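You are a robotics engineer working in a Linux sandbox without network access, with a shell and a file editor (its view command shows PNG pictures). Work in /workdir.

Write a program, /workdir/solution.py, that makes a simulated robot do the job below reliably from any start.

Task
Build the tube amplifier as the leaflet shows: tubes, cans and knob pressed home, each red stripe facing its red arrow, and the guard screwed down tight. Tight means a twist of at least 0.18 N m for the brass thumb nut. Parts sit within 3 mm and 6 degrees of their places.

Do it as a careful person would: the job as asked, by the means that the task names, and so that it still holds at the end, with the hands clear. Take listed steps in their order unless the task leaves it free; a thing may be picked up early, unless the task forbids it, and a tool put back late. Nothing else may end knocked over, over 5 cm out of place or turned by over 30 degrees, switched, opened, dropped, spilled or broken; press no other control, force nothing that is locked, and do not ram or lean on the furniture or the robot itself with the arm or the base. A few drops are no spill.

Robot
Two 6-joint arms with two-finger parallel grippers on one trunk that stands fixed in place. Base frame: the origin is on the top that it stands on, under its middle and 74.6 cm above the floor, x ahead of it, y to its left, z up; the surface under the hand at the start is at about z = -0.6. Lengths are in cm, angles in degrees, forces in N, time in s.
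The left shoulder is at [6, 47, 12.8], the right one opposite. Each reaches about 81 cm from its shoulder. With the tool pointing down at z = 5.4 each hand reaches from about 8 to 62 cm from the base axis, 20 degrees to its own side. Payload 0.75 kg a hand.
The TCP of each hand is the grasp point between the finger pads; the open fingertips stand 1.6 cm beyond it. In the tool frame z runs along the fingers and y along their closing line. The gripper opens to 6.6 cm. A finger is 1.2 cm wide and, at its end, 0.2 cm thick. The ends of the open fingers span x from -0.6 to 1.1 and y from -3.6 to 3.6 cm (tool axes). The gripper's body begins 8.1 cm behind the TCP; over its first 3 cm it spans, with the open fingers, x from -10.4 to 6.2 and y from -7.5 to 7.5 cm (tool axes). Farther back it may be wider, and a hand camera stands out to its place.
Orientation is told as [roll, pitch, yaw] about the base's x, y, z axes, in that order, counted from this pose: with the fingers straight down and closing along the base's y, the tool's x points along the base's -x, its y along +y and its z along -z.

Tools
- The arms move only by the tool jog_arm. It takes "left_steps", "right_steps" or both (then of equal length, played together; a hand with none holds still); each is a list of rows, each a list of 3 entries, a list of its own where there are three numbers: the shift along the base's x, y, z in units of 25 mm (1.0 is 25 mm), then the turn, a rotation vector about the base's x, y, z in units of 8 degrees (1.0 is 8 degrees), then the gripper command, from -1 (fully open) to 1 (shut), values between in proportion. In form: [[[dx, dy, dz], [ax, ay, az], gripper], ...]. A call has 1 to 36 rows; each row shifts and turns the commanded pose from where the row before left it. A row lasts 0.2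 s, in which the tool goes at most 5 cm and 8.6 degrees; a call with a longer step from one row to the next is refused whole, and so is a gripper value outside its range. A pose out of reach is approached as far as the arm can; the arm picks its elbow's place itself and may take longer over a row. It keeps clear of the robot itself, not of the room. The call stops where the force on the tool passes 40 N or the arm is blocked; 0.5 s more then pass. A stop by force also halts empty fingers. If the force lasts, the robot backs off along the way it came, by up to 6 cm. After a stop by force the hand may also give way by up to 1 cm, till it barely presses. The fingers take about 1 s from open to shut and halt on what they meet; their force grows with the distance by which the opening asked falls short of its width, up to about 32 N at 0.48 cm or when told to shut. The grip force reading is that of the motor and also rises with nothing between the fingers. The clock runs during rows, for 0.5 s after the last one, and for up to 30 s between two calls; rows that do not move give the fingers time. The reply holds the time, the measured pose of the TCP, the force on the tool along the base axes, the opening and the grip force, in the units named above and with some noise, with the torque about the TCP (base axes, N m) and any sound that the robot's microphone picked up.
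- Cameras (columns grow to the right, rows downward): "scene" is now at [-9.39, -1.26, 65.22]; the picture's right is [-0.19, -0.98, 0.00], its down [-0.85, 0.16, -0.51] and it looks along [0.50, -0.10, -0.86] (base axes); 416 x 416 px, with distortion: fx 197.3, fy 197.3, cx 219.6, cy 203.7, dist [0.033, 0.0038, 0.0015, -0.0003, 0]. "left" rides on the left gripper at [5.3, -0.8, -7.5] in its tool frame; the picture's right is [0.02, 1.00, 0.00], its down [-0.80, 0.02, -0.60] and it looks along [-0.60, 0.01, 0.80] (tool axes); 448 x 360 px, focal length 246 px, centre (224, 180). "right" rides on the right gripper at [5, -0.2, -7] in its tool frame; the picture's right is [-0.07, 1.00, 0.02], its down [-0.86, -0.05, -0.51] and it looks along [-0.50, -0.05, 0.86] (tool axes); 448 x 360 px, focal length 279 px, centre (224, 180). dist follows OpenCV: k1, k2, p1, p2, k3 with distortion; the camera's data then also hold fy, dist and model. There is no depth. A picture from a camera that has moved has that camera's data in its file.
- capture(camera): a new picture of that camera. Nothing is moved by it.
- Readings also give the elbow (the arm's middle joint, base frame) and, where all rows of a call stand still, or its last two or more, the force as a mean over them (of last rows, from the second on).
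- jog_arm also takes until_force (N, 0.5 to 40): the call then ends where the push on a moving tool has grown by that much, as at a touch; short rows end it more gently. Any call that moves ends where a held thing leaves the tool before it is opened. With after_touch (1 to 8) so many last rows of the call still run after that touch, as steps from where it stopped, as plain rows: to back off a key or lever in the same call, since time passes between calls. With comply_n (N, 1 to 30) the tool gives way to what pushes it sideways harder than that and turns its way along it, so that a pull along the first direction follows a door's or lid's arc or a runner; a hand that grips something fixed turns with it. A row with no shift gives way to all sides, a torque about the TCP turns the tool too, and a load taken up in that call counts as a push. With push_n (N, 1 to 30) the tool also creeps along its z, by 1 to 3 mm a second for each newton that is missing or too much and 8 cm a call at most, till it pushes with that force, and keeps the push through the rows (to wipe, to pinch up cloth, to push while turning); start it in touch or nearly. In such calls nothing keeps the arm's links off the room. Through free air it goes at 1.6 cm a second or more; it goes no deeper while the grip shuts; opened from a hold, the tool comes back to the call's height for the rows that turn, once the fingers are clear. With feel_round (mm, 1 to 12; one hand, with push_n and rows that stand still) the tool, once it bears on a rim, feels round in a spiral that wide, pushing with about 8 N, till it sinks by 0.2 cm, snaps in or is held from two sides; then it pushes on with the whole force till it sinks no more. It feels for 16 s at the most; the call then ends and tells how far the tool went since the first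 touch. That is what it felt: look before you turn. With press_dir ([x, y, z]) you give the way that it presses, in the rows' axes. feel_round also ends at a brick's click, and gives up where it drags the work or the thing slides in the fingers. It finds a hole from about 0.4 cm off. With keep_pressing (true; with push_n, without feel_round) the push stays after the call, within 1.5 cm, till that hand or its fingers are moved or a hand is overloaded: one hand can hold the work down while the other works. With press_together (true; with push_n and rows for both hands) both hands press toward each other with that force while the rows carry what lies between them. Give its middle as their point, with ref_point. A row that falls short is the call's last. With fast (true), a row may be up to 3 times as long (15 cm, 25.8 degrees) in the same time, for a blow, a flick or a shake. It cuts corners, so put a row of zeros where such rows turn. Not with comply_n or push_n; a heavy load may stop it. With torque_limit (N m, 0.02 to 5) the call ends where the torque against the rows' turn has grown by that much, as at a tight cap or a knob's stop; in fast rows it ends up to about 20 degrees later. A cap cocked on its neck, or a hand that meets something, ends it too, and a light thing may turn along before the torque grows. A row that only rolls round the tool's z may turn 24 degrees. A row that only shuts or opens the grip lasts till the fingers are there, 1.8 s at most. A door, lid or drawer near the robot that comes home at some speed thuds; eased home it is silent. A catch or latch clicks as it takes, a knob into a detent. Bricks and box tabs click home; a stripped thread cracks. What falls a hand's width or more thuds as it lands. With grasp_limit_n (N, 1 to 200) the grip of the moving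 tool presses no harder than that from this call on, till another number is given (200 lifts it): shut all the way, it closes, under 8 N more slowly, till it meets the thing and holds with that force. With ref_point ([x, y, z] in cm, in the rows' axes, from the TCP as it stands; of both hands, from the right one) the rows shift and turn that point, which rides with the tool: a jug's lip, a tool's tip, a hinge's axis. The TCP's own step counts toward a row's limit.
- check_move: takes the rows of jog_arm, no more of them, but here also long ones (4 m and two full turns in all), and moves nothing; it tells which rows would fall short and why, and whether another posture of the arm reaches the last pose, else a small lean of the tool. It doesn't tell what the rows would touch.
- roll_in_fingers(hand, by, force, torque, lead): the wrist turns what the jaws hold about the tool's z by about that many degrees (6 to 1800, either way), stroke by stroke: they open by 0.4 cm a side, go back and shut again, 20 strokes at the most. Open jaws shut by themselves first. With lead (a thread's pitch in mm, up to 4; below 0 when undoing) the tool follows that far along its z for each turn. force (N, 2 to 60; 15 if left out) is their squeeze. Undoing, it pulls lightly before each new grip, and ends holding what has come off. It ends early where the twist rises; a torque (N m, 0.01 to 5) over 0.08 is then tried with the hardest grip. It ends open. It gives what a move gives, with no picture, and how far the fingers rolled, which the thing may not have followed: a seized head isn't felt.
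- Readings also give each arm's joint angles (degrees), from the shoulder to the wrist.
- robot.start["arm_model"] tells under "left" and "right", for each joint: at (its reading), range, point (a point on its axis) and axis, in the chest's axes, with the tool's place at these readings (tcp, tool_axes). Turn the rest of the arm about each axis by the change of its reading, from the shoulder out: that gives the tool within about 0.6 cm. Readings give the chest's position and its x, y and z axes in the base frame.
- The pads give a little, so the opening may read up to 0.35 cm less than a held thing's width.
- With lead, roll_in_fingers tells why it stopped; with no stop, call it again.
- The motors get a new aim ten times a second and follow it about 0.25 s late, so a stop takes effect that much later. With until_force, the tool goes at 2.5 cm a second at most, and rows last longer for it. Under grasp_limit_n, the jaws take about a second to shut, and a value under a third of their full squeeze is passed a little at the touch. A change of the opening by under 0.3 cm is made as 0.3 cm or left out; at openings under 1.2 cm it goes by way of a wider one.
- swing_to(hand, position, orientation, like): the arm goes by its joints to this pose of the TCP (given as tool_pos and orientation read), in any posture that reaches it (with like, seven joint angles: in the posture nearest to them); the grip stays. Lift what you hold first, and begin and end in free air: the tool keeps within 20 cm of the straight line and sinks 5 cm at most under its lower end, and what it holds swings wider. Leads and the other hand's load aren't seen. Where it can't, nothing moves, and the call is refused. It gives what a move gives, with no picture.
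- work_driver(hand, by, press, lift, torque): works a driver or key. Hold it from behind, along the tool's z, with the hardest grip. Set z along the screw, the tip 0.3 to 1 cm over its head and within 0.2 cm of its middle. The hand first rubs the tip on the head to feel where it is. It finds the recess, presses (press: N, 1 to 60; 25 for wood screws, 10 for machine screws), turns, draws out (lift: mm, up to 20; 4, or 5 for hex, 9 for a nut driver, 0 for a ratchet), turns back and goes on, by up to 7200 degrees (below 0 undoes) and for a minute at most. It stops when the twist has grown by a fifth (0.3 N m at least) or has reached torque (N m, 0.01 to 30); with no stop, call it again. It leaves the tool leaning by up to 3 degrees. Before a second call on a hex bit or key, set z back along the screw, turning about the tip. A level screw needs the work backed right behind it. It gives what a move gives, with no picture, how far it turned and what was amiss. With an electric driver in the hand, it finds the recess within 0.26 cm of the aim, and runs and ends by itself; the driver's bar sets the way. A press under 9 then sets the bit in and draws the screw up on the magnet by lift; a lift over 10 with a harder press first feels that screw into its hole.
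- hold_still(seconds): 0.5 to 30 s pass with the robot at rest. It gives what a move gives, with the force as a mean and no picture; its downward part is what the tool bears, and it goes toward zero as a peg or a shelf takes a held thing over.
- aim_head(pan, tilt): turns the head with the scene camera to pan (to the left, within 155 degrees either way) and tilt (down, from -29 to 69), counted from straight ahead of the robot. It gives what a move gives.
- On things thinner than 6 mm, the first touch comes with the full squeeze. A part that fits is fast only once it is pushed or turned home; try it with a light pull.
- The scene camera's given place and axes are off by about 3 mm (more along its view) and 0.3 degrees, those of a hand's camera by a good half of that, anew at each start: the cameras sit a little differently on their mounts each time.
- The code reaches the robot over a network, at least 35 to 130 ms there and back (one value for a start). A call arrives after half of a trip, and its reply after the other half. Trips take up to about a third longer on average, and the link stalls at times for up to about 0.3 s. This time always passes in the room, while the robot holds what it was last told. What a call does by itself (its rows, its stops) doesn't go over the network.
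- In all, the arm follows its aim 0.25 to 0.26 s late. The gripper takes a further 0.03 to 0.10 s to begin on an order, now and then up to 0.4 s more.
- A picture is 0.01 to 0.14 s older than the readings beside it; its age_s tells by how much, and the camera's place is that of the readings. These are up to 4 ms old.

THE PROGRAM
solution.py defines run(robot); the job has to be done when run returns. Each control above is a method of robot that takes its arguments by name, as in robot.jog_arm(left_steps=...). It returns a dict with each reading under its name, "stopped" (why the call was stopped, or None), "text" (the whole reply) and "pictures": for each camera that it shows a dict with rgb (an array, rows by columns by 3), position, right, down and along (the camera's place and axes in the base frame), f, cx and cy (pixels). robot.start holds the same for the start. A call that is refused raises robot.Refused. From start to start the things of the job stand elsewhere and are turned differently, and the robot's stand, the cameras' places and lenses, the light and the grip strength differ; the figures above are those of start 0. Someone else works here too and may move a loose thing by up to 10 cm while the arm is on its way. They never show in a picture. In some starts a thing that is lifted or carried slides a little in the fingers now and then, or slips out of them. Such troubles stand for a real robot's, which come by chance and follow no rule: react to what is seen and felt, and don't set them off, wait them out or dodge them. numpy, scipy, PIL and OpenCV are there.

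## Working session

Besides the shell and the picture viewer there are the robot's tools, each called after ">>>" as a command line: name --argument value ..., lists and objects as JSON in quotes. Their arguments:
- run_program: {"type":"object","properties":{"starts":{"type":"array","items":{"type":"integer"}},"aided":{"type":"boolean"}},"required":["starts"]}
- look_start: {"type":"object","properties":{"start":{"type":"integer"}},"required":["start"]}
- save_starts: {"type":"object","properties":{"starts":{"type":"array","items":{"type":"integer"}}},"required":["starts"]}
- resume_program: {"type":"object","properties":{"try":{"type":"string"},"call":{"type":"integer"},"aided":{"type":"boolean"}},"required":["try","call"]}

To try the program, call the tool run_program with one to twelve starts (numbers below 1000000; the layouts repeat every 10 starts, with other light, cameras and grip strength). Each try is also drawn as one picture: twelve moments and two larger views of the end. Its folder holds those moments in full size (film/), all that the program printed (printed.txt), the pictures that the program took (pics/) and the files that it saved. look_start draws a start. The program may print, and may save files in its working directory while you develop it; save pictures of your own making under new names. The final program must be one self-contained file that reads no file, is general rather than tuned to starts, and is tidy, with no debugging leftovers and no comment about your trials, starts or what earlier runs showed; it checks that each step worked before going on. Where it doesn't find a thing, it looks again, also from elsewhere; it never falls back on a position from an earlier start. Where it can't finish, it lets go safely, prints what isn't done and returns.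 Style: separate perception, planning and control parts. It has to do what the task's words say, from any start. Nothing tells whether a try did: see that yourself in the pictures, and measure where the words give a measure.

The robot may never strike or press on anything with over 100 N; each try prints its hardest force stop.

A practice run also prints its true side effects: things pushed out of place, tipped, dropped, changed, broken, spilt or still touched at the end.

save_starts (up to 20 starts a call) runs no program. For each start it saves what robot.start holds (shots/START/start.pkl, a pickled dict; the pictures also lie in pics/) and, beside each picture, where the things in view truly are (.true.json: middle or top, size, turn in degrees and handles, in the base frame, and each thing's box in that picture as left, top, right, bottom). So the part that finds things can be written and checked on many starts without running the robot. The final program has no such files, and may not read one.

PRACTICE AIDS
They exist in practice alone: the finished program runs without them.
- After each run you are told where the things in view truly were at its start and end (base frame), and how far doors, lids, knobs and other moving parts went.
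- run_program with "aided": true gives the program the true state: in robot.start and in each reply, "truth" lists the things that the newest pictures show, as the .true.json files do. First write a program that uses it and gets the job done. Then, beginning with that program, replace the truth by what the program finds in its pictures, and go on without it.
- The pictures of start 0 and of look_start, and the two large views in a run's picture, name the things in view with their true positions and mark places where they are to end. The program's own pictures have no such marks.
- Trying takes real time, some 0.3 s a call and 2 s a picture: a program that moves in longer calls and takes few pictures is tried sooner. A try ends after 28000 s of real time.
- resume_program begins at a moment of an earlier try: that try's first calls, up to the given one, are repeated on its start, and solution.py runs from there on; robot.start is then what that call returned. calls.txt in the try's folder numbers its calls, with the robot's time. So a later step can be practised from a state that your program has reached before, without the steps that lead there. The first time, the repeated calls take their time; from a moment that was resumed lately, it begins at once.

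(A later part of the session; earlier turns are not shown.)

```bash
cd /workdir && cat src/35_calibration.py src/50_routes.py src/52_grasps.py
```

```text
# ======================================================================================
# Perception: calibration of arms and hand cameras on the board and the chassis
# ======================================================================================

# seen: a shape at nominal size in the camera's frame;
# target: 0 for the board, then one number for each place at which the chassis has stood
Sighting = namedtuple("Sighting", "hand motors seen information target")


class Calibration:
    """Finds joint offsets, camera mounts, the tilt of the arms' feet, the kit's scale and its poses together."""

    # how far an arm may be off: joint offsets, then shift and turn of its foot and of its camera
    ARM_SPREAD = np.r_[[0.7, 0.7, 0.7, 3, 3, 3], [0.15, 0.15, 0.15, 0.35, 0.35, 0.01], [0.2] * 6]
    ENCODER_NOISE = 0.035

    def __init__(self, arms, world):
        self.arms, self.world = arms, world
        self.first_scale = world.scale
        self.guesses = [world.board, world.chassis]
        self.sightings = []
        self.state = np.zeros(2 * len(self.ARM_SPREAD) + 2 + 3 * len(self.guesses))

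    def adopt(self, state):
        """Sets the arms and the world to this state; returns the targets' poses in it."""
        for arm, values in zip(self.arms.values(), state[:36].reshape(2, -1)):
            arm.kinematics.offset, foot, mount = np.split(self.ARM_SPREAD * values, 3)
            arm.kinematics.foot = shift_by(arm.kinematics.shoulder) @ twist(foot)
            arm.mount = arm.given_mount @ twist(mount)
        self.world.scale = self.first_scale * (1 + 0.04 * state[36])
        x, y, yaw = state[38:].reshape(-1, 3).T
        poses = np.array(self.guesses) @ shift(2 * x, 2 * y) @ turn("z", 4 * yaw)
        poses[:, 2, 3] = self.guesses[0][2, 3] + state[37]
        poses[1:, 2, 3] += CHASSIS.HEIGHT * self.world.scale
        self.world.board, self.world.chassis = poses[0], poses[-1]
        return poses

    def add(self, arm, motors, view, shape, fit):
        seen = inverse(view.pose) @ fit.pose
        seen[:3, 3] /= self.world.scale
        wobble = arm.kinematics.jacobian(motors, origin(fit.pose)) * self.ENCODER_NOISE
        back = fit.pose[:3, :3].T
        wobble = np.vstack([back @ np.radians(wobble[:3]), back @ wobble[3:]])
        covariance = (np.linalg.inv(fit.information + 1e-3 * np.eye(6)) + wobble @ wobble.T
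                      + np.diag(np.square([0.01, 0.01, 0.02, 0.05, 0.05, 0.02])))
        target = 0 if shape is BOARD else len(self.guesses) - 1
        self.sightings.append(Sighting(arm.hand, motors, seen, np.linalg.inv(covariance), target))

    def solve(self):
        roots = np.array([np.linalg.cholesky(s.information).T for s in self.sightings])
        motors = np.array([s.motors for s in self.sightings])
        hands = np.array([s.hand for s in self.sightings])

        def residuals(state):
            poses = self.adopt(state)
            seen = np.array([s.seen for s in self.sightings])
            seen[:, :3, 3] *= self.world.scale
            for hand, arm in self.arms.items():
                own = hands == hand
                seen[own] = arm.camera(motors[own] + arm.kinematics.offset) @ seen[own]
            errors = untwist(inverse(poses[[s.target for s in self.sightings]]) @ seen)
            return np.concatenate([(roots @ errors[..., None]).ravel(), state])

        self.state = least_squares(residuals, self.state, loss="soft_l1", f_scale=2.5, max_nfev=10).x
        self.misfit = residuals(self.state)[:-len(self.state)].reshape(-1, 6)
# ======================================================================================
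# Planning: free ways and viewpoints for an arm
# ======================================================================================

JOINT_EFFORT = np.array([1.2, 1.2, 1.0, 0.6, 0.7, 0.45]) / 100


def effort(change):
    return norm(change * JOINT_EFFORT)


class Space:
    """The room that an arm has, with its fingers at some opening and perhaps a load in them."""

    def __init__(self, kinematics, solids, opening, load=None):
        self.kinematics, self.solids = kinematics, solids
        self.hand = hand_balls(opening) if load is None else np.concatenate([hand_balls(opening), load])

    def gaps(self, q, enough=3.0):
        links = self.kinematics.links(q)
        balls = np.concatenate([carry(links[5], self.hand), carry(links[2], FOREARM_BALLS)], -2)
        return clearance(balls, self.solids, enough)

    def detours(self, start, goal, count, rng):
        """Postures to go by: above either end, and scattered about the direct way."""
        ends = self.kinematics.tool(np.array([start, goal]))
        raised = [shift(z=height) @ ends @ shift(z=-back) for height, back in ((5, 0), (12, 0), (0, 6), (6, 10))]
        between = start + rng.uniform(0, 1, (count, 1)).round(1) * (goal - start)
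        scatter = (rng.normal(0, 1, (count, 6)) * [15, 10, 15, 20, 20, 15] - [0, 25, 0, 0, 0, 0])
        q = np.concatenate([self.kinematics.joints(np.concatenate(raised)),
                            between + scatter * rng.uniform(0.2, 1 + count / 200, (count, 1))])
        return q[self.kinematics.slack(q) > 0]

    def route(self, start, goal, margin=1.6):
        """Joint waypoints from start to goal that keep the margin, or None. Near the ends, where
        the gap may be smaller, the way has to lead out into the open."""
        ends = origin(self.kinematics.tool(np.array([start, goal])))
        end_gaps = self.gaps(np.array([start, goal]))

        def free(q):
            away = norm(origin(self.kinematics.tool(q))[:, None] - ends)
            return self.gaps(q) >= np.minimum((end_gaps - 0.25 + 0.15 * away).min(1), margin)

        rng = np.random.default_rng(0)
        for count in (40, 150, 400):
            nodes = self.detours(start, goal, count, rng)
            nodes = np.concatenate([[start, goal], nodes[free(nodes)]])
            lengths = effort(nodes[:, None] - nodes) + 0.08
            checked = set()
            for _ in range(3 * count):
                before = dijkstra(lengths, indices=1, return_predecessors=True)[1]
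                if before[0] < 0:
                    break
                way = [0]
                while way[-1] != 1:
                    way.append(before[way[-1]])
                for a, b in set(zip(way, way[1:])) - checked:
                    if not free(np.linspace(nodes[a], nodes[b], int(60 * lengths[a, b]))).all():
                        lengths[a, b] = lengths[b, a] = np.inf
                        break
                    checked.add((a, b))
                else:
                    return nodes[way[1:]]
        return None

    def viewpoints(self, mount, target, distances, slants):
        """Postures in which the hand's camera sees the target past the fingers, and the ways
        from the target to the camera. Slants are counted from straight above."""
        azimuth, slant, distance, roll = grid(np.arange(0, 360, 20), slants, distances, np.arange(0, 360, 30))
        gazes = (shift_by(target) @ turn("z", azimuth) @ turn("y", 180 - slant) @ shift(z=-distance)
                 @ turn("z", roll))
        q = self.kinematics.joints(gazes @ turn("y", 12) @ shift_by(-origin(mount)))
        usable = self.kinematics.slack(q) > 4
        for solid in self.solids:
            if solid.distance(target) > 0.2:
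                usable &= ~solid.hides(origin(gazes), target)
        usable[usable] = self.gaps(q[usable]) > 2.0
        return q[usable], origin(gazes[usable]) - target
# ======================================================================================
# Planning: how a part gets from where it lies to its seat
# ======================================================================================

def grip_pose(point, lean, reach):
    """The tool in a part's frame, closing along y. It leans from above toward -x, and the
    fingertips reach so far beyond the point."""
    return shift_by(point) @ turn("y", 180 - lean) @ shift(-FINGER_MIDDLE, 0, reach - FINGER[0, 0])


def reach_within(depth, lean):
    """How far fingers that lean may reach if no corner of them is to go deeper than this."""
    return (depth - 0.6 * abs(np.sin(np.radians(lean)))) / np.cos(np.radians(lean))


def grip_styles(kind, scale):
    """Ways to hold a part, apart from its symmetries: tool pose, width, how insecure the hold is,
    and how ill it suits the seating."""
    leans = np.array([-36, -26, -17, -9, 0, 9, 17, 26, 36])
    if kind is GUARD:
        return [(grip_pose([x, 0, 0.25], lean, reach), 2 * scale * GUARD.HALF_WIDTH, cost + (x / 7) ** 2,
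                 (lean / 30) ** 2 + (x / 5) ** 2)
                for x in (-8, -4, 0, 4, 8) for lean in leans
                for reach, cost in ((1.0, 0.0), (reach_within(0.2, lean), 1.5 + abs(lean) / 6))]
    styles = []
    if kind.pins:
        top = max(z1 for z0, _, z1, _, _ in kind.bands() if z1 - z0 > 2)
        styles += [(top - 0.9, lean, 1.0, 0.0, (lean / 18) ** 2) for lean in leans]
        heights = [1.0, top - 0.9]
    elif kind is PILLAR:
        styles += [(9.5, lean, 1.0, 0.0, 1.0) for lean in leans]
        styles += [(height, side * lean, 1.1, 0.0, height / 9) for height in (3.5, 6.5)
                   for side in (-1, 1) for lean in (45, 60, 75)]
        heights = [7.5]
    else:
        middle = kind.length / 2
        styles += [(middle, end + lean, reach_within(scale * middle - 0.35, lean), abs(lean) / 60,
                    np.inf if end else (lean / 18) ** 2) for end in (0, 180) for lean in leans]
        heights = [middle]
    for height, side in itertools.product(heights, (-90, 90)):
        depth = scale * kind.radius_at(height) - 0.3
        styles += [(height, side + lean, reach_within(depth, lean), 0.2 + abs(lean) / 60, np.inf)
                   for lean in (-32, -16, 0, 16, 32)]
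        styles += [(height, side, 1.1, 0.0, np.inf), (height, side, 0.3, 1.2, np.inf)]
    return [(grip_pose(scale * height * Z, lean, reach), 2 * scale * kind.radius_at(height), cost, seating)
            for height, lean, reach, cost, seating in styles]


def shortfall(gaps, least, ample):
    """The cost of gaps: none where they are ample, boundless below the least."""
    return np.where(gaps < least, np.inf, np.clip((ample - gaps) / (ample - least), 0, 1) ** 2)


class Grips:
    """All the ways to hold one kind of part. Arrays have a row for each symmetry and a column
    for each style."""

    def __init__(self, kind, scale):
        body = [solid.scaled(scale) for solid in kind.solids()]
        styles = [style for style in grip_styles(kind, scale) if clearance(carry(style[0], PALM_BALLS), body) > 0.3]
        poses, self.widths, self.costs, self.seating = map(np.array, zip(*styles))
        self.symmetries = sized(kind.symmetries(), scale)
        self.poses = self.symmetries[:, None] @ poses
        self.hand = hand_balls(self.widths.max() + 1.0)
        self.passing = np.array([self.passing_costs(pose).min(0) for pose in poses])

    def passing_costs(self, given):
        """What it costs the other hand to take over with each grip from the given one."""
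        giver = carry(given, self.hand)
        gaps = []
        for poses in self.poses:
            taker = carry(poses, self.hand)
            apart = cdist(taker[..., :3].reshape(-1, 3), giver[:, :3]) - giver[:, 3]
            gaps.append((apart.min(1).reshape(len(poses), -1) - taker[..., 3]).min(1))
        crowding = shortfall(angle_between(axis_of(self.poses), axis_of(given)), 55, 90)
        return 2.0 + self.costs + crowding + 2 * shortfall(np.array(gaps), 0.25, 1.0)


Pick = namedtuple("Pick", "cost part arm grip opening")
Handover = namedtuple("Handover", "cost grip meeting")
Placing = namedtuple("Placing", "cost pose")


def cheapest(options):
    return min(options, key=lambda option: option.cost, default=Placing(np.inf, None))


class Planner:
    """Chooses arms and grips by what they cost on the way to a seat."""

    BACK_OFF = shift(z=-5.5)
    SETTING_DOWN = 2.0
    # how much wider than a part the fingers come down, how far to its side, and the risk of that
    APPROACHES = ((2.0, 0.0, 0.0), (1.0, 0.0, 0.5), (0.5, 0.0, 1.5), (1.0, 0.5, 2.0), (1.0, -0.5, 2.0),
                  (0.6, 0.65, 3.0), (0.6, -0.65, 3.0))

    def __init__(self, arms, world):
        self.arms, self.world = arms, world
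        self.known_grips = {}
        spins = twist(np.pad(Rotation.random(500, 0).as_rotvec(degrees=True), ((0, 0), (3, 0))))
        self.midair = (shift(*grid([20, 27, 34], [-14, 0, 14], [9, 13, 18, 26]))[:, None] @ spins).reshape(-1, 4, 4)

    def grips(self, kind):
        if kind not in self.known_grips:
            self.known_grips[kind] = Grips(kind, self.world.scale)
        return self.known_grips[kind]

    def way_costs(self, arm, stations, opening, solids, least, ample):
        """What it costs the arm to pass through tool poses (first axis), by joint limits and gaps."""
        q = arm.kinematics.joints(np.array(stations))
        costs = (shortfall(arm.kinematics.slack(q).min(0), 1.5, 14)
                 + shortfall(-np.nan_to_num(np.ptp(q, axis=0)[..., 3]), -70, -25))
        usable = np.isfinite(costs)
        gaps = Space(arm.kinematics, solids, opening).gaps(q[:, usable], ample).min(0)
        costs[usable] += shortfall(gaps, least, ample) + 0.15 * effort(q[0, usable] - PARKED)
        return costs

    def seating_costs(self, arm, part, seat, grips):
        """What it costs the arm to seat the part when it holds it with each of these grips."""
        tools = self.world.seat_pose(seat) @ grips
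        stations = [shift(z=lift) @ tools for lift in np.linspace(0, seat.entry + 1.5, 3)] + [tools @ shift(z=-3)]
        if seat.fastening == "screw":
            stations += [self.world.seat_pose(seat) @ turn("z", swing) @ grips for swing in (-25, 25)]
        opening = self.grips(part.kind).widths.max() + 0.8
        return 2 * self.way_costs(arm, stations, opening, self.world.obstacles(part), 0.1, 0.7)

    def prospects(self, part, seat):
        """For each arm and grip, the least cost from holding the part so to having it seated."""
        grips = self.grips(part.kind)
        costs = {}
        for arm in self.arms:
            costs[arm] = grips.seating + self.seating_costs(arm, part, seat, grips.poses)
            if not (part.kind.keyed and part.oriented):
                costs[arm][:] = costs[arm].min(0)
        for giver, taker in [self.arms, self.arms[::-1]] * 2:
            ahead = costs[taker].min(0)
            costs[giver] = np.minimum(costs[giver], (grips.passing + ahead).min(1))
            if part.kind.squat:
                from_above = np.where(np.isfinite(grips.seating), 0, np.inf)
                costs[giver] = np.minimum(costs[giver], from_above + self.SETTING_DOWN + (ahead + grips.costs).min())
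        return costs

    def picks(self, part, prospects):
        """Ways to take hold of a part where it rests, the best one first."""
        grips, world = self.grips(part.kind), self.world
        yielding = [other for other in world.parts if other is not part and other.yields]
        firm, soft = world.obstacles(part, *yielding), [solid for other in yielding for solid in world.shape_of(other)]
        picks = []
        for (room, aside, risk), arm in itertools.product(self.APPROACHES, self.arms):
            if cheapest(picks).cost < risk + min(costs.min() for costs in prospects.values()):
                break
            opening, holds = grips.widths.max() + room, grips.poses @ shift(y=aside)
            tools = part.pose @ holds
            stations = np.array([tools, tools @ shift(z=-1.5), tools @ self.BACK_OFF, shift(z=3) @ tools])
            tipping = 4 * np.maximum(np.abs(tools[..., 2, 1]) - 0.13, 0)
            cramped = np.maximum(18.5 - norm((apply(tools, -7 * Z) - arm.kinematics.shoulder)[..., :2]), 0)
            costs = self.way_costs(arm, stations, opening, firm, -0.12, 0.4)
            costs += prospects[arm] + grips.costs + tipping + 1.5 * cramped + risk
            for index in map(tuple, np.argwhere(costs < costs.min() + 6)):
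                brushing = 0.5 - clearance(carry(stations[:2, *index], hand_balls(opening)), soft, 0.5).min()
                picks.append(Pick(costs[index] + 4 * brushing, part, arm, holds[index], opening))
        return sorted(picks, key=lambda pick: pick.cost)

    def seatings(self, arm, seat):
        """The poses in its seat into which the arm can bring what it holds, however it is turned there."""
        part, grips = arm.load, self.grips(arm.load.kind)
        misfits = untwist((inverse(grips.poses) @ arm.grip).reshape(-1, 4, 4)) / [1, 1, 1, 12, 12, 12]
        style = np.argmin(norm(misfits)) % len(grips.costs)
        costs = grips.seating[style] + self.seating_costs(arm, part, seat, grips.symmetries @ arm.grip)
        return [Placing(*entry) for entry in zip(costs, self.world.seat_pose(seat) @ grips.symmetries)]

    def seating(self, arm, seat):
        """The best pose in its seat for what the arm holds. The first one has the stripe at the arrow."""
        return cheapest(self.seatings(arm, seat)[:1 if arm.load.oriented else None])

    def access(self, part, holds, opening):
        """The best arm and pose among these for a hand to come at a part in its seat."""
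        stations = [part.pose @ holds @ shift(z=-back) for back in (0, 2, 5.5)]
        options = []
        for arm in self.arms:
            costs = (2 * self.way_costs(arm, stations, opening, self.world.obstacles(part), 0.1, 0.7)
                     + (angle_between(axis_of(stations[0]), -Z) / 18) ** 2)
            options.append(Pick(costs.min(), part, arm, holds[np.argmin(costs)], opening))
        return cheapest(options)

    def stroke(self, arm, part, pose, grip, opening):
        """Between which turns about a part's axis the hand can swing it."""
        space = Space(arm.kinematics, self.world.obstacles(part), opening)
        ends = []
        for swings in np.arange(0, 121, 5), -np.arange(0, 121, 5):
            q = arm.kinematics.joints(pose @ turn("z", swings) @ grip)
            slack = arm.kinematics.slack(q)
            gaps = space.gaps(np.nan_to_num(q), 0.3)
            free = ((slack > np.clip(slack[0] - 8, 1, 6)) & (gaps > min(gaps[0] - 0.05, 0.1))
                    & (np.abs(np.diff(q, axis=0, prepend=q[:1])).max(1) < 20))
            ends.append(swings[max(np.cumprod(free).sum() - 1, 0)])
        return ends

    def resting_places(self, arm):
        """Poses on free, level ground at which the arm can leave what it holds, the best one first."""
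        part, world = arm.load, self.world
        symmetries = self.grips(part.kind).symmetries
        attitudes = np.concatenate([sized(poses[0], world.scale) @ symmetries for _, poses in part.kind.attitudes()])
        attitude = attitudes[np.argmin(axis_of(attitudes @ arm.grip)[:, 2])]
        body = landmarks(part.kind, world.scale, attitude)
        if part.kind is GUARD:
            attitude = shift(z=-body[:, 2].min()) @ attitude
        spots = free_spots(world, (24, 0), (13, 44), [part], 2.0)
        poses = shift_by(spots)[:, None] @ turn("z", np.arange(0, 360, 30)) @ attitude
        rim = apply(poses @ inverse(attitude), body + unit(body - body[0]))
        level = np.abs(world.ground(rim) - spots[:, None, None, 2]).max(-1) < 0.1
        poses = poses[level]
        room = clearance(carry(poses, world.balls_of(part)), STAND + world.fixtures()[2:] + world.shapes(part), 4.0)
        stations = [poses @ arm.grip, poses @ arm.grip @ self.BACK_OFF]
        costs = (3 * shortfall(room, 0.5, 4.0)
                 + self.way_costs(arm, stations, arm.opening + 1.2, world.obstacles(part), -0.9, 0.3)
                 + np.max([norm(origin(poses) - other.kinematics.shoulder) for other in self.arms], 0) / 8)
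        return [Placing(costs[k], poses[k]) for k in np.argsort(costs)[:np.isfinite(costs).sum()]]

    def setting_down(self, arm, prospects):
        """The best place to leave the held part for a new grip, by what it costs from there on."""
        part, held_at, options = arm.load, arm.load.pose, []
        for place in self.resting_places(arm):
            if len(options) < 3 and all(norm(origin(place.pose - other.pose)) > 5 for other in options):
                part.pose = place.pose
                options.append(Placing(self.SETTING_DOWN + cheapest(self.picks(part, prospects)).cost, place.pose))
        part.pose = held_at
        return cheapest(options)

    def meeting(self, giver, taker, grip):
        """The cheapest pose of the part, low over the open table, at which both hands can hold it."""
        part = giver.load
        poses = self.midair @ shift_by(-origin(grip))
        costs = origin(poses @ grip)[:, 2] / 12
        holds = ((giver, giver.grip), (taker, grip))
        for arm, hold in holds:
            q = arm.kinematics.joints(poses @ hold)
            costs += shortfall(arm.kinematics.slack(q), 6, 25) + 0.4 * effort(np.nan_to_num(q - PARKED))
        order = np.argsort(costs)[:min(np.isfinite(costs).sum(), 700)]
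        poses, costs = poses[order], costs[order]
        solids = self.world.obstacles(part)
        for arm, hold in holds:
            costs += self.way_costs(arm, [poses @ hold, poses @ hold @ self.BACK_OFF], 5.0, solids, 1.7, 3.0)
        return cheapest(map(Placing, costs + self.holding_costs(giver, poses), poses))

    def holding_costs(self, arm, poses):
        """How ill poses suit the held part, by its room and by what its hand's camera has behind it."""
        part, world = arm.load, self.world
        middles = apply(poses, landmarks(part.kind, world.scale, np.eye(4))[0])
        return (shortfall(clearance(carry(poses, world.balls_of(part)), world.obstacles(part)), 2.0, 3.0)
                + 0.7 * world.clutter(middles, unit(origin(poses @ arm.grip @ arm.mount) - middles)))

    def showing(self, arm, sides):
        """The best pose in which to show the held part to the other hand's camera. One of the
        sides, given in the tool's frame, is to face upward before a plain backdrop."""
        part, world = arm.load, self.world
        poses = self.midair @ shift_by(-landmarks(part.kind, world.scale, np.eye(4))[0])
        q = arm.kinematics.joints(poses @ arm.grip)
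        watcher = next(other for other in self.arms if other is not arm)
        options = []
        for side in sides:
            ways = (poses @ arm.grip)[:, :3, :3] @ side
            usable = (ways[:, 2] > 0.5) & (arm.kinematics.slack(q) > 5)
            middles, ways, shown = origin(self.midair[usable]), ways[usable], poses[usable]
            costs = (self.way_costs(arm, [shown @ arm.grip], arm.opening, world.obstacles(part), 1.7, 3.0)
                     + self.holding_costs(arm, shown) + 1.5 * world.clutter(middles, ways) + middles[:, 2] / 12
                     + 0.3 * effort(q[usable] - arm.q) - 0.5 * dot(ways, unit(watcher.kinematics.shoulder - middles)))
            options += map(Placing, costs, shown)
        return cheapest(options)

    def handover(self, giver, taker, prospects):
        """The best way to pass the part on."""
        grips = self.grips(giver.load.kind)
        costs = (grips.passing_costs(giver.grip) + prospects[taker]).ravel()
        options = []
        for index in np.argsort(costs)[:min(np.isfinite(costs).sum(), 40)]:
            grip = grips.poses.reshape(-1, 4, 4)[index]
            extra, meeting = self.meeting(giver, taker, grip)
            if np.isfinite(extra):
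                options.append(Handover(costs[index] + 0.3 * extra, grip, meeting))
            if len(options) == 5:
                break
        return cheapest(options)
```

```bash
cd /workdir && cat src/60_control.py src/62_rig.py src/70_lookout.py
```

```text
# ======================================================================================
# Control: moving the soft arms accurately
# ======================================================================================

class Arm:
    """Drives one arm along joint paths, making up for the sag and the friction of its joints."""

    STIFFNESS = np.radians([43.0, 265.0, 227.0, 10.6, 37.0, 10.4])     # N m for a degree
    FRICTION = np.array([0.13, 0.50, 0.37, 0.07, 0.16, 0.11])          # degrees
    FRICTION_BY_LOAD = np.array([0.0, 0.075, 0.0, 0.25, 0.2, 0.0])     # degrees for a N m
    SAG = np.array([0.0, 0.26, 0.25, 0.0, 0.04, 0.0])
    SAG_BY_LOAD = np.array([0.0, 0.184, 0.0, 0.52, 0.39, 0.0])

    def __init__(self, robot, hand):
        self.robot, self.hand = robot, hand
        self.kinematics = Kinematics(hand, robot.start)
        self.load = self.grip = None     # the part in the fingers, and the tool's pose in its frame
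        self.heard = ""
        self.read(robot.start)
        picture = robot.start["pictures"].get(hand) or robot.capture(camera=hand)["pictures"][hand]
        self.colour_gains = np.ones(3)
        self.given_mount = inverse(self.kinematics.tool(self.motors)) @ camera_pose(picture)
        self.mount = self.given_mount
        self.sense = np.zeros(6)         # the way in which each joint last moved
        self.course = self.q             # the joint angles last aimed at
        self.strain = None               # while the tool bears on something: how far the aim lies beyond them
        self.asked_opening = self.opening
        self.at_rest = True

    def read(self, reply):
        """Takes the motor angles that best agree with the rounded readings of joints and tool."""
        motors = np.delete(np.array(reply[self.hand + "_joint angles"], float), 2)
        attitude = Rotation.from_euler("xyz", reply[self.hand + "_orientation"], degrees=True)
        tool = self.kinematics.tool(motors)
        spin = attitude * Rotation.from_matrix(np.diag([-1.0, 1.0, -1.0]) @ tool[:3, :3].T)
        weights = np.repeat([1 / 0.01, 1 / np.radians(0.03)], 3)
        errors = np.r_[reply[self.hand + "_tool_pos"] - origin(tool), spin.as_rotvec()] * weights
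        rows = np.radians(self.kinematics.jacobian(motors)) * weights[:, None]
        self.motors = motors + np.linalg.solve(rows.T @ rows + np.eye(6) / 0.03 ** 2, rows.T @ errors)
        self.opening = reply[self.hand + "_opening"]
        self.torque = np.array(reply[self.hand + "_ft_torque"])
        self.heard += str(reply.get("heard", ""))
        self.reply = reply  #dev
        if self.load:
            self.load.pose = self.pose @ inverse(self.grip)
            if self.opening < 0.8:
                name, self.load = self.load.kind.name, None
                raise Setback(f"the {name} is not in the {self.hand} hand")

    def hold(self, part):
        """Notes that the part, at its present pose, rides with the tool."""
        self.load, self.grip = part, inverse(part.pose) @ self.pose

    @property
    def q(self):
        return self.motors + self.kinematics.offset

    @property
    def pose(self):
        return self.kinematics.tool(self.q)

    def camera(self, q):
        return self.kinematics.tool(q) @ self.mount

    def aim(self, q, sense):
        """The motor aim under which joints that move in this sense come to rest at q."""
        load = self.kinematics.weight_torques(q)
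        return (q - self.kinematics.offset - self.SAG - self.SAG_BY_LOAD * load
                + sense * (self.FRICTION + self.FRICTION_BY_LOAD * np.abs(load)))

    def rows(self, aims):
        poses = self.kinematics.tool(np.array(aims))
        shifts = np.diff(origin(poses), axis=0) / 2.5
        turns = untwist(poses[1:] @ inverse(poses[:-1]))[:, 3:] / 8.0
        grip = float(np.clip(1 - 2 * self.asked_opening / FULL_OPENING, -1, 1))
        return [[a.tolist(), b.tolist(), grip] for a, b in zip(shifts, turns)]

    def admits(self, tools):
        """Whether the robot would let the arm go through these tool poses."""
        stations = self.kinematics.joints(np.array(tools)) - self.kinematics.offset
        rows = self.rows([*np.linspace(self.motors, stations[0], 8), *stations[1:]])
        return "fall short" not in self.robot.check_move(**{self.hand + "_steps": rows})["text"]

    def send(self, aims, **options):
        """Jogs from the first aim through the others. Returns False if the robot cut the move short."""
        rows = []
        for step, spin, grip in self.rows(aims):
            pieces = int(max(norm(step) / 1.9, norm(spin) / 1.03)) + 1
            rows += [[np.divide(step, pieces).tolist(), np.divide(spin, pieces).tolist(), grip]] * pieces
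        for first in range(0, len(rows), 36):
            reply = self.robot.jog_arm(**{self.hand + "_steps": rows[first:first + 36]}, **options)
            stopped = reply["stopped"] or "out of reach" in reply["text"]
            if stopped:
                self.sense, self.strain = np.zeros(6), None
            self.read(reply)
            if stopped:
                return False
        return True

    def paced(self, knots, speed):
        """One set of joint angles for each row, easing in and out, at `speed` cm a row at most."""
        dense = np.concatenate([np.linspace(a, b, 24, endpoint=False) for a, b in zip(knots, knots[1:])]
                               + [knots[-1:]])
        poses = self.kinematics.tool(dense)
        steps = untwist(inverse(poses[:-1]) @ poses[1:])
        lengths = np.maximum.reduce([norm(steps[:, :3]), norm(steps[:, 3:]) / 1.8,
                                     np.abs(np.diff(dense, axis=0)).max(1) / 2.2])
        way = np.r_[0, np.cumsum(lengths + 1e-9)]
        count = int(np.ceil(way[-1] / speed + (1.3 if way[-1] > speed / 2 else 0)))
        shares = np.minimum.reduce([np.ones(count), 0.6 * np.arange(1, count + 1), 0.37 * np.arange(count, 0, -1)])
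        stations = np.cumsum(shares) / shares.sum() * way[-1]
        return np.column_stack([np.interp(stations, way, angles) for angles in dense.T])

    def follow(self, waypoints, speed=3.5, rest=0, force=None, **options):
        """Goes through joint waypoints, then stays for `rest` rows.

        A move with a force is one in touch with something: the aim ends so far below the last
        waypoint that the tool, if held there, presses down with it. The next move starts from that aim.
        """
        start, strain = (self.q, np.zeros(6)) if self.strain is None else (self.course, self.strain)
        path = np.array([start, *self.paced(np.array([start, *waypoints]), speed)])
        senses = [self.sense]
        for change in np.diff(path, axis=0):
            senses.append(np.where(np.abs(change) > 0.004, np.sign(change), senses[-1]))
        strains = np.linspace(strain, -(force or 0) * self.kinematics.jacobian(path[-1])[2] / 100 / self.STIFFNESS,
                              len(path))
        aims = list(self.aim(path, np.array(senses)) + strains)
        self.sense, self.course, self.at_rest = senses[-1], path[-1], rest >= 3
        self.strain = None if force is None else strains[-1]
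        return self.send(aims + aims[-1:] * rest, **options)

    def glide(self, target, speed=1.0, rest=0, force=None):
        """Goes straight to a tool pose."""
        start = self.q if self.strain is None else self.course
        tool = self.kinematics.tool(start)
        step = untwist(inverse(tool) @ target)
        count = int(np.ceil(max(norm(step[:3]), norm(step[3:]) / 3) + 1e-6))
        path = self.kinematics.joints(tool @ twist(np.outer(np.arange(1, count + 1) / count, step)))
        if (self.kinematics.slack(path).min() < -3 or np.abs(np.diff([start, *path], axis=0)).max() > 40
                or not self.follow(path, speed, rest, force)):
            raise Setback(f"the {self.hand} arm could not go straight to its goal")

    def relax(self):
        """Takes the aim back to where the tool is, so that it presses no more."""
        if self.strain is not None:
            aims = np.linspace(self.aim(self.course, self.sense) + self.strain, self.aim(self.q, 0), 4)
            self.sense, self.strain = np.zeros(6), None
            self.send([*aims, aims[-1]])

    def settle(self, target, point=np.zeros(3), tolerance=0.05, tries=6):
        """Creeps till a point of the tool is within the tolerance of where the target pose has it."""
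        for _ in range(tries):
            miss = apply(target, point) - apply(self.pose, point)
            lean = untwist(target @ inverse(self.pose))[3:]
            if norm(miss * [1, 1, 0.5]) < tolerance and norm(lean) < 0.5 + 4 * tolerance:
                return
            self.follow([self.q + self.nudge(miss, lean, apply(self.pose, point))], rest=3)

    def nudge(self, miss, lean, point):
        """A small change of the joints that corrects the tool, reversing as few of them as it can."""
        jacobian = self.kinematics.jacobian(self.q, point)
        weights = np.array([1, 1, 0.5, 0.12, 0.12, 0.12])
        rows = np.vstack([np.radians(jacobian[:3]), jacobian[3:]]) * weights[:, None]
        wanted = np.r_[miss, lean] * weights
        options = []
        for moving in itertools.product((0.0, 1.0), repeat=6):
            used = rows * moving
            change = np.linalg.solve(used.T @ used + 1e-3 * np.eye(6), used.T @ wanted)
            doubt = moving * (0.02 + 0.15 * self.FRICTION * (change * self.sense <= 0))
            options.append((np.sum((used @ change - wanted) ** 2) + np.sum((rows * doubt) ** 2), change))
        return min(options, key=lambda option: option[0])[1]

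    def set_opening(self, opening, **options):
        self.asked_opening = opening
        self.at_rest = True
        return self.send([self.motors] * 3, **options)

    def look(self):
        """A picture from the hand's camera, with the arm at rest."""
        if not self.at_rest:
            self.read(self.robot.hold_still(seconds=0.6))
            self.at_rest = True
        picture = self.robot.capture(camera=self.hand)["pictures"][self.hand]
        return View(picture, self.camera(self.q), self.colour_gains)
class Rig:
    """Both arms, moved clear of the work and of each other."""

    def __init__(self, robot):
        self.robot = robot
        self.arms = {hand: Arm(robot, hand) for hand in HANDS}
        self.world = None
        self.unexplored = []

    def other(self, arm):
        return next(other for other in self.arms.values() if other is not arm)

    def holder(self):
        return next((arm for arm in self.arms.values() if arm.load), None)

    def space(self, arm):
        other = self.other(arm)
        solids = self.world.obstacles(arm.load) + self.unexplored + arm_solids(other.kinematics, other.q)
        load = arm.load and carry(inverse(arm.grip), self.world.balls_of(arm.load))
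        return Space(arm.kinematics, solids, max(arm.opening, arm.asked_opening), load)

    def travel(self, arm, goal):
        """Takes an arm to joint angles on a free way."""
        for _ in range(3):
            way = self.space(arm).route(arm.q, goal)
            if way is None:
                break
            if arm.follow(way, rest=3) and np.abs(arm.q - goal).max() < 3:
                return
        raise Setback(f"the {arm.hand} arm found no free way")

    def reach(self, arm, tool):
        self.travel(arm, arm.kinematics.joints(tool))

    def park(self, arm):
        if np.abs(arm.q - PARKED).max() > 3:
            self.travel(arm, PARKED)
# ======================================================================================
# Perception in motion: taking the cameras to where they see
# ======================================================================================

class Lookout:
    """Keeps the world up to date."""

    WORK_MIDDLE, WORK_REACH = (33.0, 0.0), (26.0, 68.0)
    DOUBTFUL = 0.15      # the likeness below which a part counts as not seen

    def __init__(self, rig):
        self.rig = rig
        self.world = self.calibration = None
        self.views = []

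    def look(self, arm):
        """A view from a hand, in which the fingers and the other arm are ruled out."""
        view, other = arm.look(), self.rig.other(arm)
        for hand, side in itertools.product((arm, other), (-1, 1)):
            corners = apply(hand.pose, finger_corners(hand.opening, side))[:16 if hand is arm else None]
            if view.local(corners)[:, 2].min() > 0.5:
                view.blank(corners, 5)
        view.screens = arm_solids(other.kinematics, other.q)[:3] + [PALM.moved(other.pose)]
        return view

    def overview(self, pan=0.0, tilt=56.0):
        self.rig.robot.aim_head(pan=pan, tilt=tilt)
        picture = self.rig.robot.capture(camera="scene")["pictures"]["scene"]
        return View(picture, camera_pose(picture))

    def find_work(self):
        """Finds the chassis with the head's camera and calibrates both arms on it."""
        rig = self.rig
        rig.unexplored = [box([-100, -150, -10], [150, 150, 13]), box([58, -150, 0], [150, 150, 31])]
        for pan, tilt in ((0, 56), (15, 50), (-15, 62)):
            scene = self.overview(pan, tilt)
            for chassis in rough_poses(scene, CHASSIS, 0.96, [40, 0, 5.5], (20, 45), 10)[:3]:
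                board = rough_poses(scene, BOARD, 0.96, origin(chassis) - 5 * Z, (18, 18), 4)[0]
                self.world = rig.world = World(0.96, chassis, board)
                self.calibration = Calibration(rig.arms, self.world)
                arms = sorted(rig.arms.values(), key=lambda arm: norm(arm.kinematics.shoulder - origin(chassis)))
                if all(self.calibrate(arm) for arm in arms):
                    return
        raise Setback("the chassis was not found")

    def calibrate(self, arm, wanted=6):
        """Looks at the chassis from postures that differ widely. False if it does not show."""
        world = self.world
        q, _ = self.rig.space(arm).viewpoints(arm.mount, origin(world.chassis) + Z, [22, 29, 36], [5, 25, 40, 52])
        q = q[(np.abs(q[:, 3]) < 85) & (np.abs(q[:, 5]) < 140)]
        postures = [q[np.argmin(effort(q - np.median(q, 0)))]]
        while len(postures) < wanted + 3:
            postures.append(q[np.argmax(np.min([effort(q - other) for other in postures], 0))])
        gains, misses = [], 0
        while len(gains) < wanted and misses < (4 if gains else 2):
            choice = np.argmin(effort(np.array(postures[:wanted - len(gains) if gains else 1]) - arm.q))
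            self.rig.travel(arm, postures.pop(choice))
            view = self.look(arm)
            fit = find_chassis_near(view, world.scale, world.chassis)
            if fit.support < 0.65 or fit.count < 100:
                misses += 1
                continue
            self.calibration.add(arm, arm.motors, view, CHASSIS, fit)
            self.calibration.solve()
            gains.append(colour_gains(view, world.scale, fit.pose))
        if gains:
            arm.colour_gains = np.median(gains, 0)
        self.rig.park(arm)
        return len(gains) >= wanted - 1

    def sweep(self, arm, points, needs, rng):
        """Takes pictures till each point has been seen as often as it needs, or no posture helps."""
        space, lens = self.rig.space(arm), self.look(arm)
        own = points[norm(points - arm.kinematics.shoulder) < 62]
        q = np.concatenate([rng.permutation(space.viewpoints(arm.mount, target * [1, 1, 0] + 3 * Z, [27, 31],
                                                             [rng.uniform(8, 30)])[0])[:40]
                            for target in rng.permutation(own)[:40]])
        cameras = arm.camera(q)
        rays = points - origin(cameras)[:, None]
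        worth = (sample(lens.clear, lens.pixels(apply(lens.pose @ inverse(cameras), points)))
                 * np.clip((48 - norm(rays)) / 10, 0, 1) * np.clip(-5 * unit(rays)[..., 2] - 3, 0, 1))
        for solid in self.world.screens()[:2] + STAND:
            worth *= [~solid.hides(points, eye) for eye in origin(cameras)]
        shots = []
        while (gains := np.minimum(worth, needs) @ needs).max() > 18:
            best = np.argmax(gains / (1.0 + effort(q - arm.q)))
            self.rig.travel(arm, q[best])
            shots.append((arm, arm.motors, self.look(arm)))
            needs -= np.minimum(worth[best], needs)
            worth[norm(origin(cameras) - origin(cameras[best])) < 8] *= 0.3
        return shots

    def survey(self):
        """Takes pictures of the whole work top, and refines the calibration on the board."""
        world = self.world
        points = free_spots(world, self.WORK_MIDDLE, self.WORK_REACH, spacing=4.0)
        points = np.concatenate([points + 1.5 * Z, points[::2] + PILLAR.length * Z])
        needs = np.where(world.placed(BOARD.levels(), world.board)[1].distance(points * [1, 1, 0]) < 12, 2.0, 0.7)
        rng = np.random.default_rng(len(self.calibration.sightings))
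        shots = []
        for arm in self.rig.arms.values():
            own = (points[:, 1] * arm.kinematics.side < 4)
            shots += self.sweep(arm, points[own], needs[own], rng)
            self.rig.park(arm)
        self.views = [view for _, _, view in shots]
        board, screens = fit_board(world, self.views).pose, world.screens()
        for arm, motors, view in shots:
            for shape, pose, hiding in ((BOARD, board, screens), (CHASSIS, world.chassis, screens[6:])):
                if len(visible_edges(shape, world.scale, pose, view, hiding).points) > 40:
                    fit = fit_shape(shape, world.scale, pose, [view], [0.5] * 6, (8, 6, 4, 3, 2), hiding)
                    if fit.support > 0.7:
                        self.calibration.add(arm, motors, view, shape, fit)
        self.calibration.solve()
        for arm, motors, view in shots:
            view.pose = arm.camera(motors + arm.kinematics.offset)

    def find_parts(self):
        """Surveys the work top anew and finds the parts that are not in their seats."""
        world = self.world
        self.survey()
        world.parts = [part for part in world.parts if part.seat]
        wanted = [seat.kind for seat in SEATS if not world.occupant(seat)]
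        spots = free_spots(world, self.WORK_MIDDLE, self.WORK_REACH)
        sights = [sight for kind in dict.fromkeys(wanted) for sight in sights_of(world, kind, self.views, spots, 10)]
        world.parts += distinct_parts(world, [sight for sight in sights if sight.likeness > 0.1], wanted)
        self.rig.unexplored = []
        log("found", [(p.kind.name[:3], origin(p.pose).round().astype(int).tolist(), round(float(p.l), 2)) for p in world.parts if not p.seat])  #dev

    def vantage(self, arm, target, merit, distances=(14, 18, 24, 32), slants=(20, 35, 50, 64, 76)):
        """A view of the target from the side that has the most merit, in a list that is empty if
        the arm cannot get one."""
        space = self.rig.space(arm)
        q, ways = space.viewpoints(arm.mount, target, distances, slants)
        costs = (0.25 * effort(q - arm.q) + 0.25 * effort(q - PARKED) + norm(ways) / 14 - merit(unit(ways))
                 + 0.5 * shortfall(arm.kinematics.slack(q), 0, 15))
        for posture in q[np.argsort(costs)[:30:10]]:
            if space.route(arm.q, posture) is not None:
                self.rig.travel(arm, posture)
                return [self.look(arm)]
        return []

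    def views_round(self, target, count, distances, slants):
        """Views of a place from sides that differ, taken by the nearer arm."""
        arm = min(self.rig.arms.values(), key=lambda arm: norm(arm.kinematics.shoulder - target))
        self.rig.park(self.rig.other(arm))
        views = []

        def novelty(ways):
            return sum(np.minimum(angle_between(ways, view.eye - target), 60) / 25 for view in views)

        for _ in range(count):
            views += self.vantage(arm, target, novelty, distances, slants)
        return views

    def confirm(self, part):
        """Measures a loose part from close by. False if it is not there."""
        scale, screens = self.world.scale, self.world.screens(part)
        distances = (24, 30) if part.kind is GUARD else (16, 20, 27)
        views = self.views_round(landmarks(part.kind, scale, part.pose)[0], 2, distances, (10, 25, 35, 45))
        if not views:
            return False
        sight = recognise(part.kind, scale, part.pose, views, screens)
        log("  confirm", round(sight.likeness, 2), origin(sight.pose - part.pose), round(angle_between(axis_of(sight.pose), axis_of(part.pose))))  #dev
        for view in views: show(view, part.kind, sight.pose, "confirm")  #dev
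        if sight.likeness < self.DOUBTFUL:
            return False
        part.pose, part.oriented = sight.pose, False
        self.read_stripe(part, views)
        return True

    def search_near(self, part):
        """Looks for a part round the place where it was last known to be."""
        world = self.world
        world.parts.remove(part)
        place = landmarks(part.kind, world.scale, part.pose)[0]
        place[2] = world.ground(place) + 2
        views = self.views_round(place, 3, (28, 33), (5, 18, 30))
        sights = sights_of(world, part.kind, views, free_spots(world, place, (14, 14)), 6) if views else []
        log("  search", [(round(s.likeness, 2), origin(s.pose).round(1).tolist()) for s in sights[:3]])  #dev
        world.parts += distinct_parts(world, [sight for sight in sights if sight.likeness > self.DOUBTFUL], [part.kind])

    def read_stripe(self, part, views):
        """Turns a keyed part's x axis to its stripe, if that shows. Returns how squarely it did."""
        if not part.kind.keyed:
            return 0.0
        bearing, squareness = stripe_bearing(self.world.scale, part.pose, views, self.world.screens(part))
        if squareness > (0.5 if part.oriented and abs(bearing) < 25 else 0.0):
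            part.pose, part.oriented = part.pose @ turn("z", bearing), True
        return squareness

    def drift(self, view):
        """The motion that takes the chassis from where it is known to be to where the view shows it."""
        world = self.world
        fit = fit_shape(CHASSIS, world.scale, world.chassis, [view], [0.2, 0.2, 0.08, 0.15, 0.15, 0.3], (10, 7, 5, 3, 2),
                        world.screens()[6:])
        log("    chassis", untwist(inverse(world.chassis) @ fit.pose), round(fit.support, 2), fit.count)  #dev
        return fit.pose @ inverse(world.chassis) if fit.support > 0.65 and fit.count > 40 else np.eye(4)

    def watch(self, arm, sides=(Y, -Y)):
        """Views of what an arm holds: its own, and the other hand's from one of the tool's sides."""
        middle = landmarks(arm.load.kind, self.world.scale, arm.load.pose)[0]

        def merit(ways):
            facing = (ways @ arm.pose[:3, :3] @ np.transpose(sides)).max(1)
            return 2 * facing - (ways @ axis_of(arm.load.pose)) ** 2 - self.world.clutter(middle, ways)

        return self.vantage(self.rig.other(arm), middle, merit, slants=(5, 20, 35, 50, 64)) + [self.look(arm)]

    def measure_hold(self, arm, views):
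        """Finds how a part sits between the fingers. False if the views leave that in doubt."""
        part, scale = arm.load, self.world.scale
        screens, pads = self.world.screens(part), arm.grip @ shift(FINGER_MIDDLE, 0, 1.0)
        sights = []
        for spread in [0.15, 0.06, 0.15, 0.6, 2, 0.6], [0.5, 0.08, 0.6, 0.8, 12, 0.8]:
            pose = search_pose(part.kind, scale, part.pose, views, spread, pads, screens).pose
            sights.append(Sight(likeness(part.kind, scale, pose, views, screens), part.kind, pose))
        near, far = sights
        best = far if far.likeness > 1.3 * near.likeness + 0.1 else near
        log("    hold", views[0].index, untwist(inverse(part.pose @ pads) @ best.pose @ pads), round(near.likeness, 2), round(far.likeness, 2), len(views), "err", true_error(arm, part.pose), true_error(arm, best.pose))  #dev
        for view in views: show(view, part.kind, best.pose, "hold")  #dev
        if best.likeness > self.DOUBTFUL:
            part.pose = best.pose
            arm.hold(part)
        return best.likeness > self.DOUBTFUL
```

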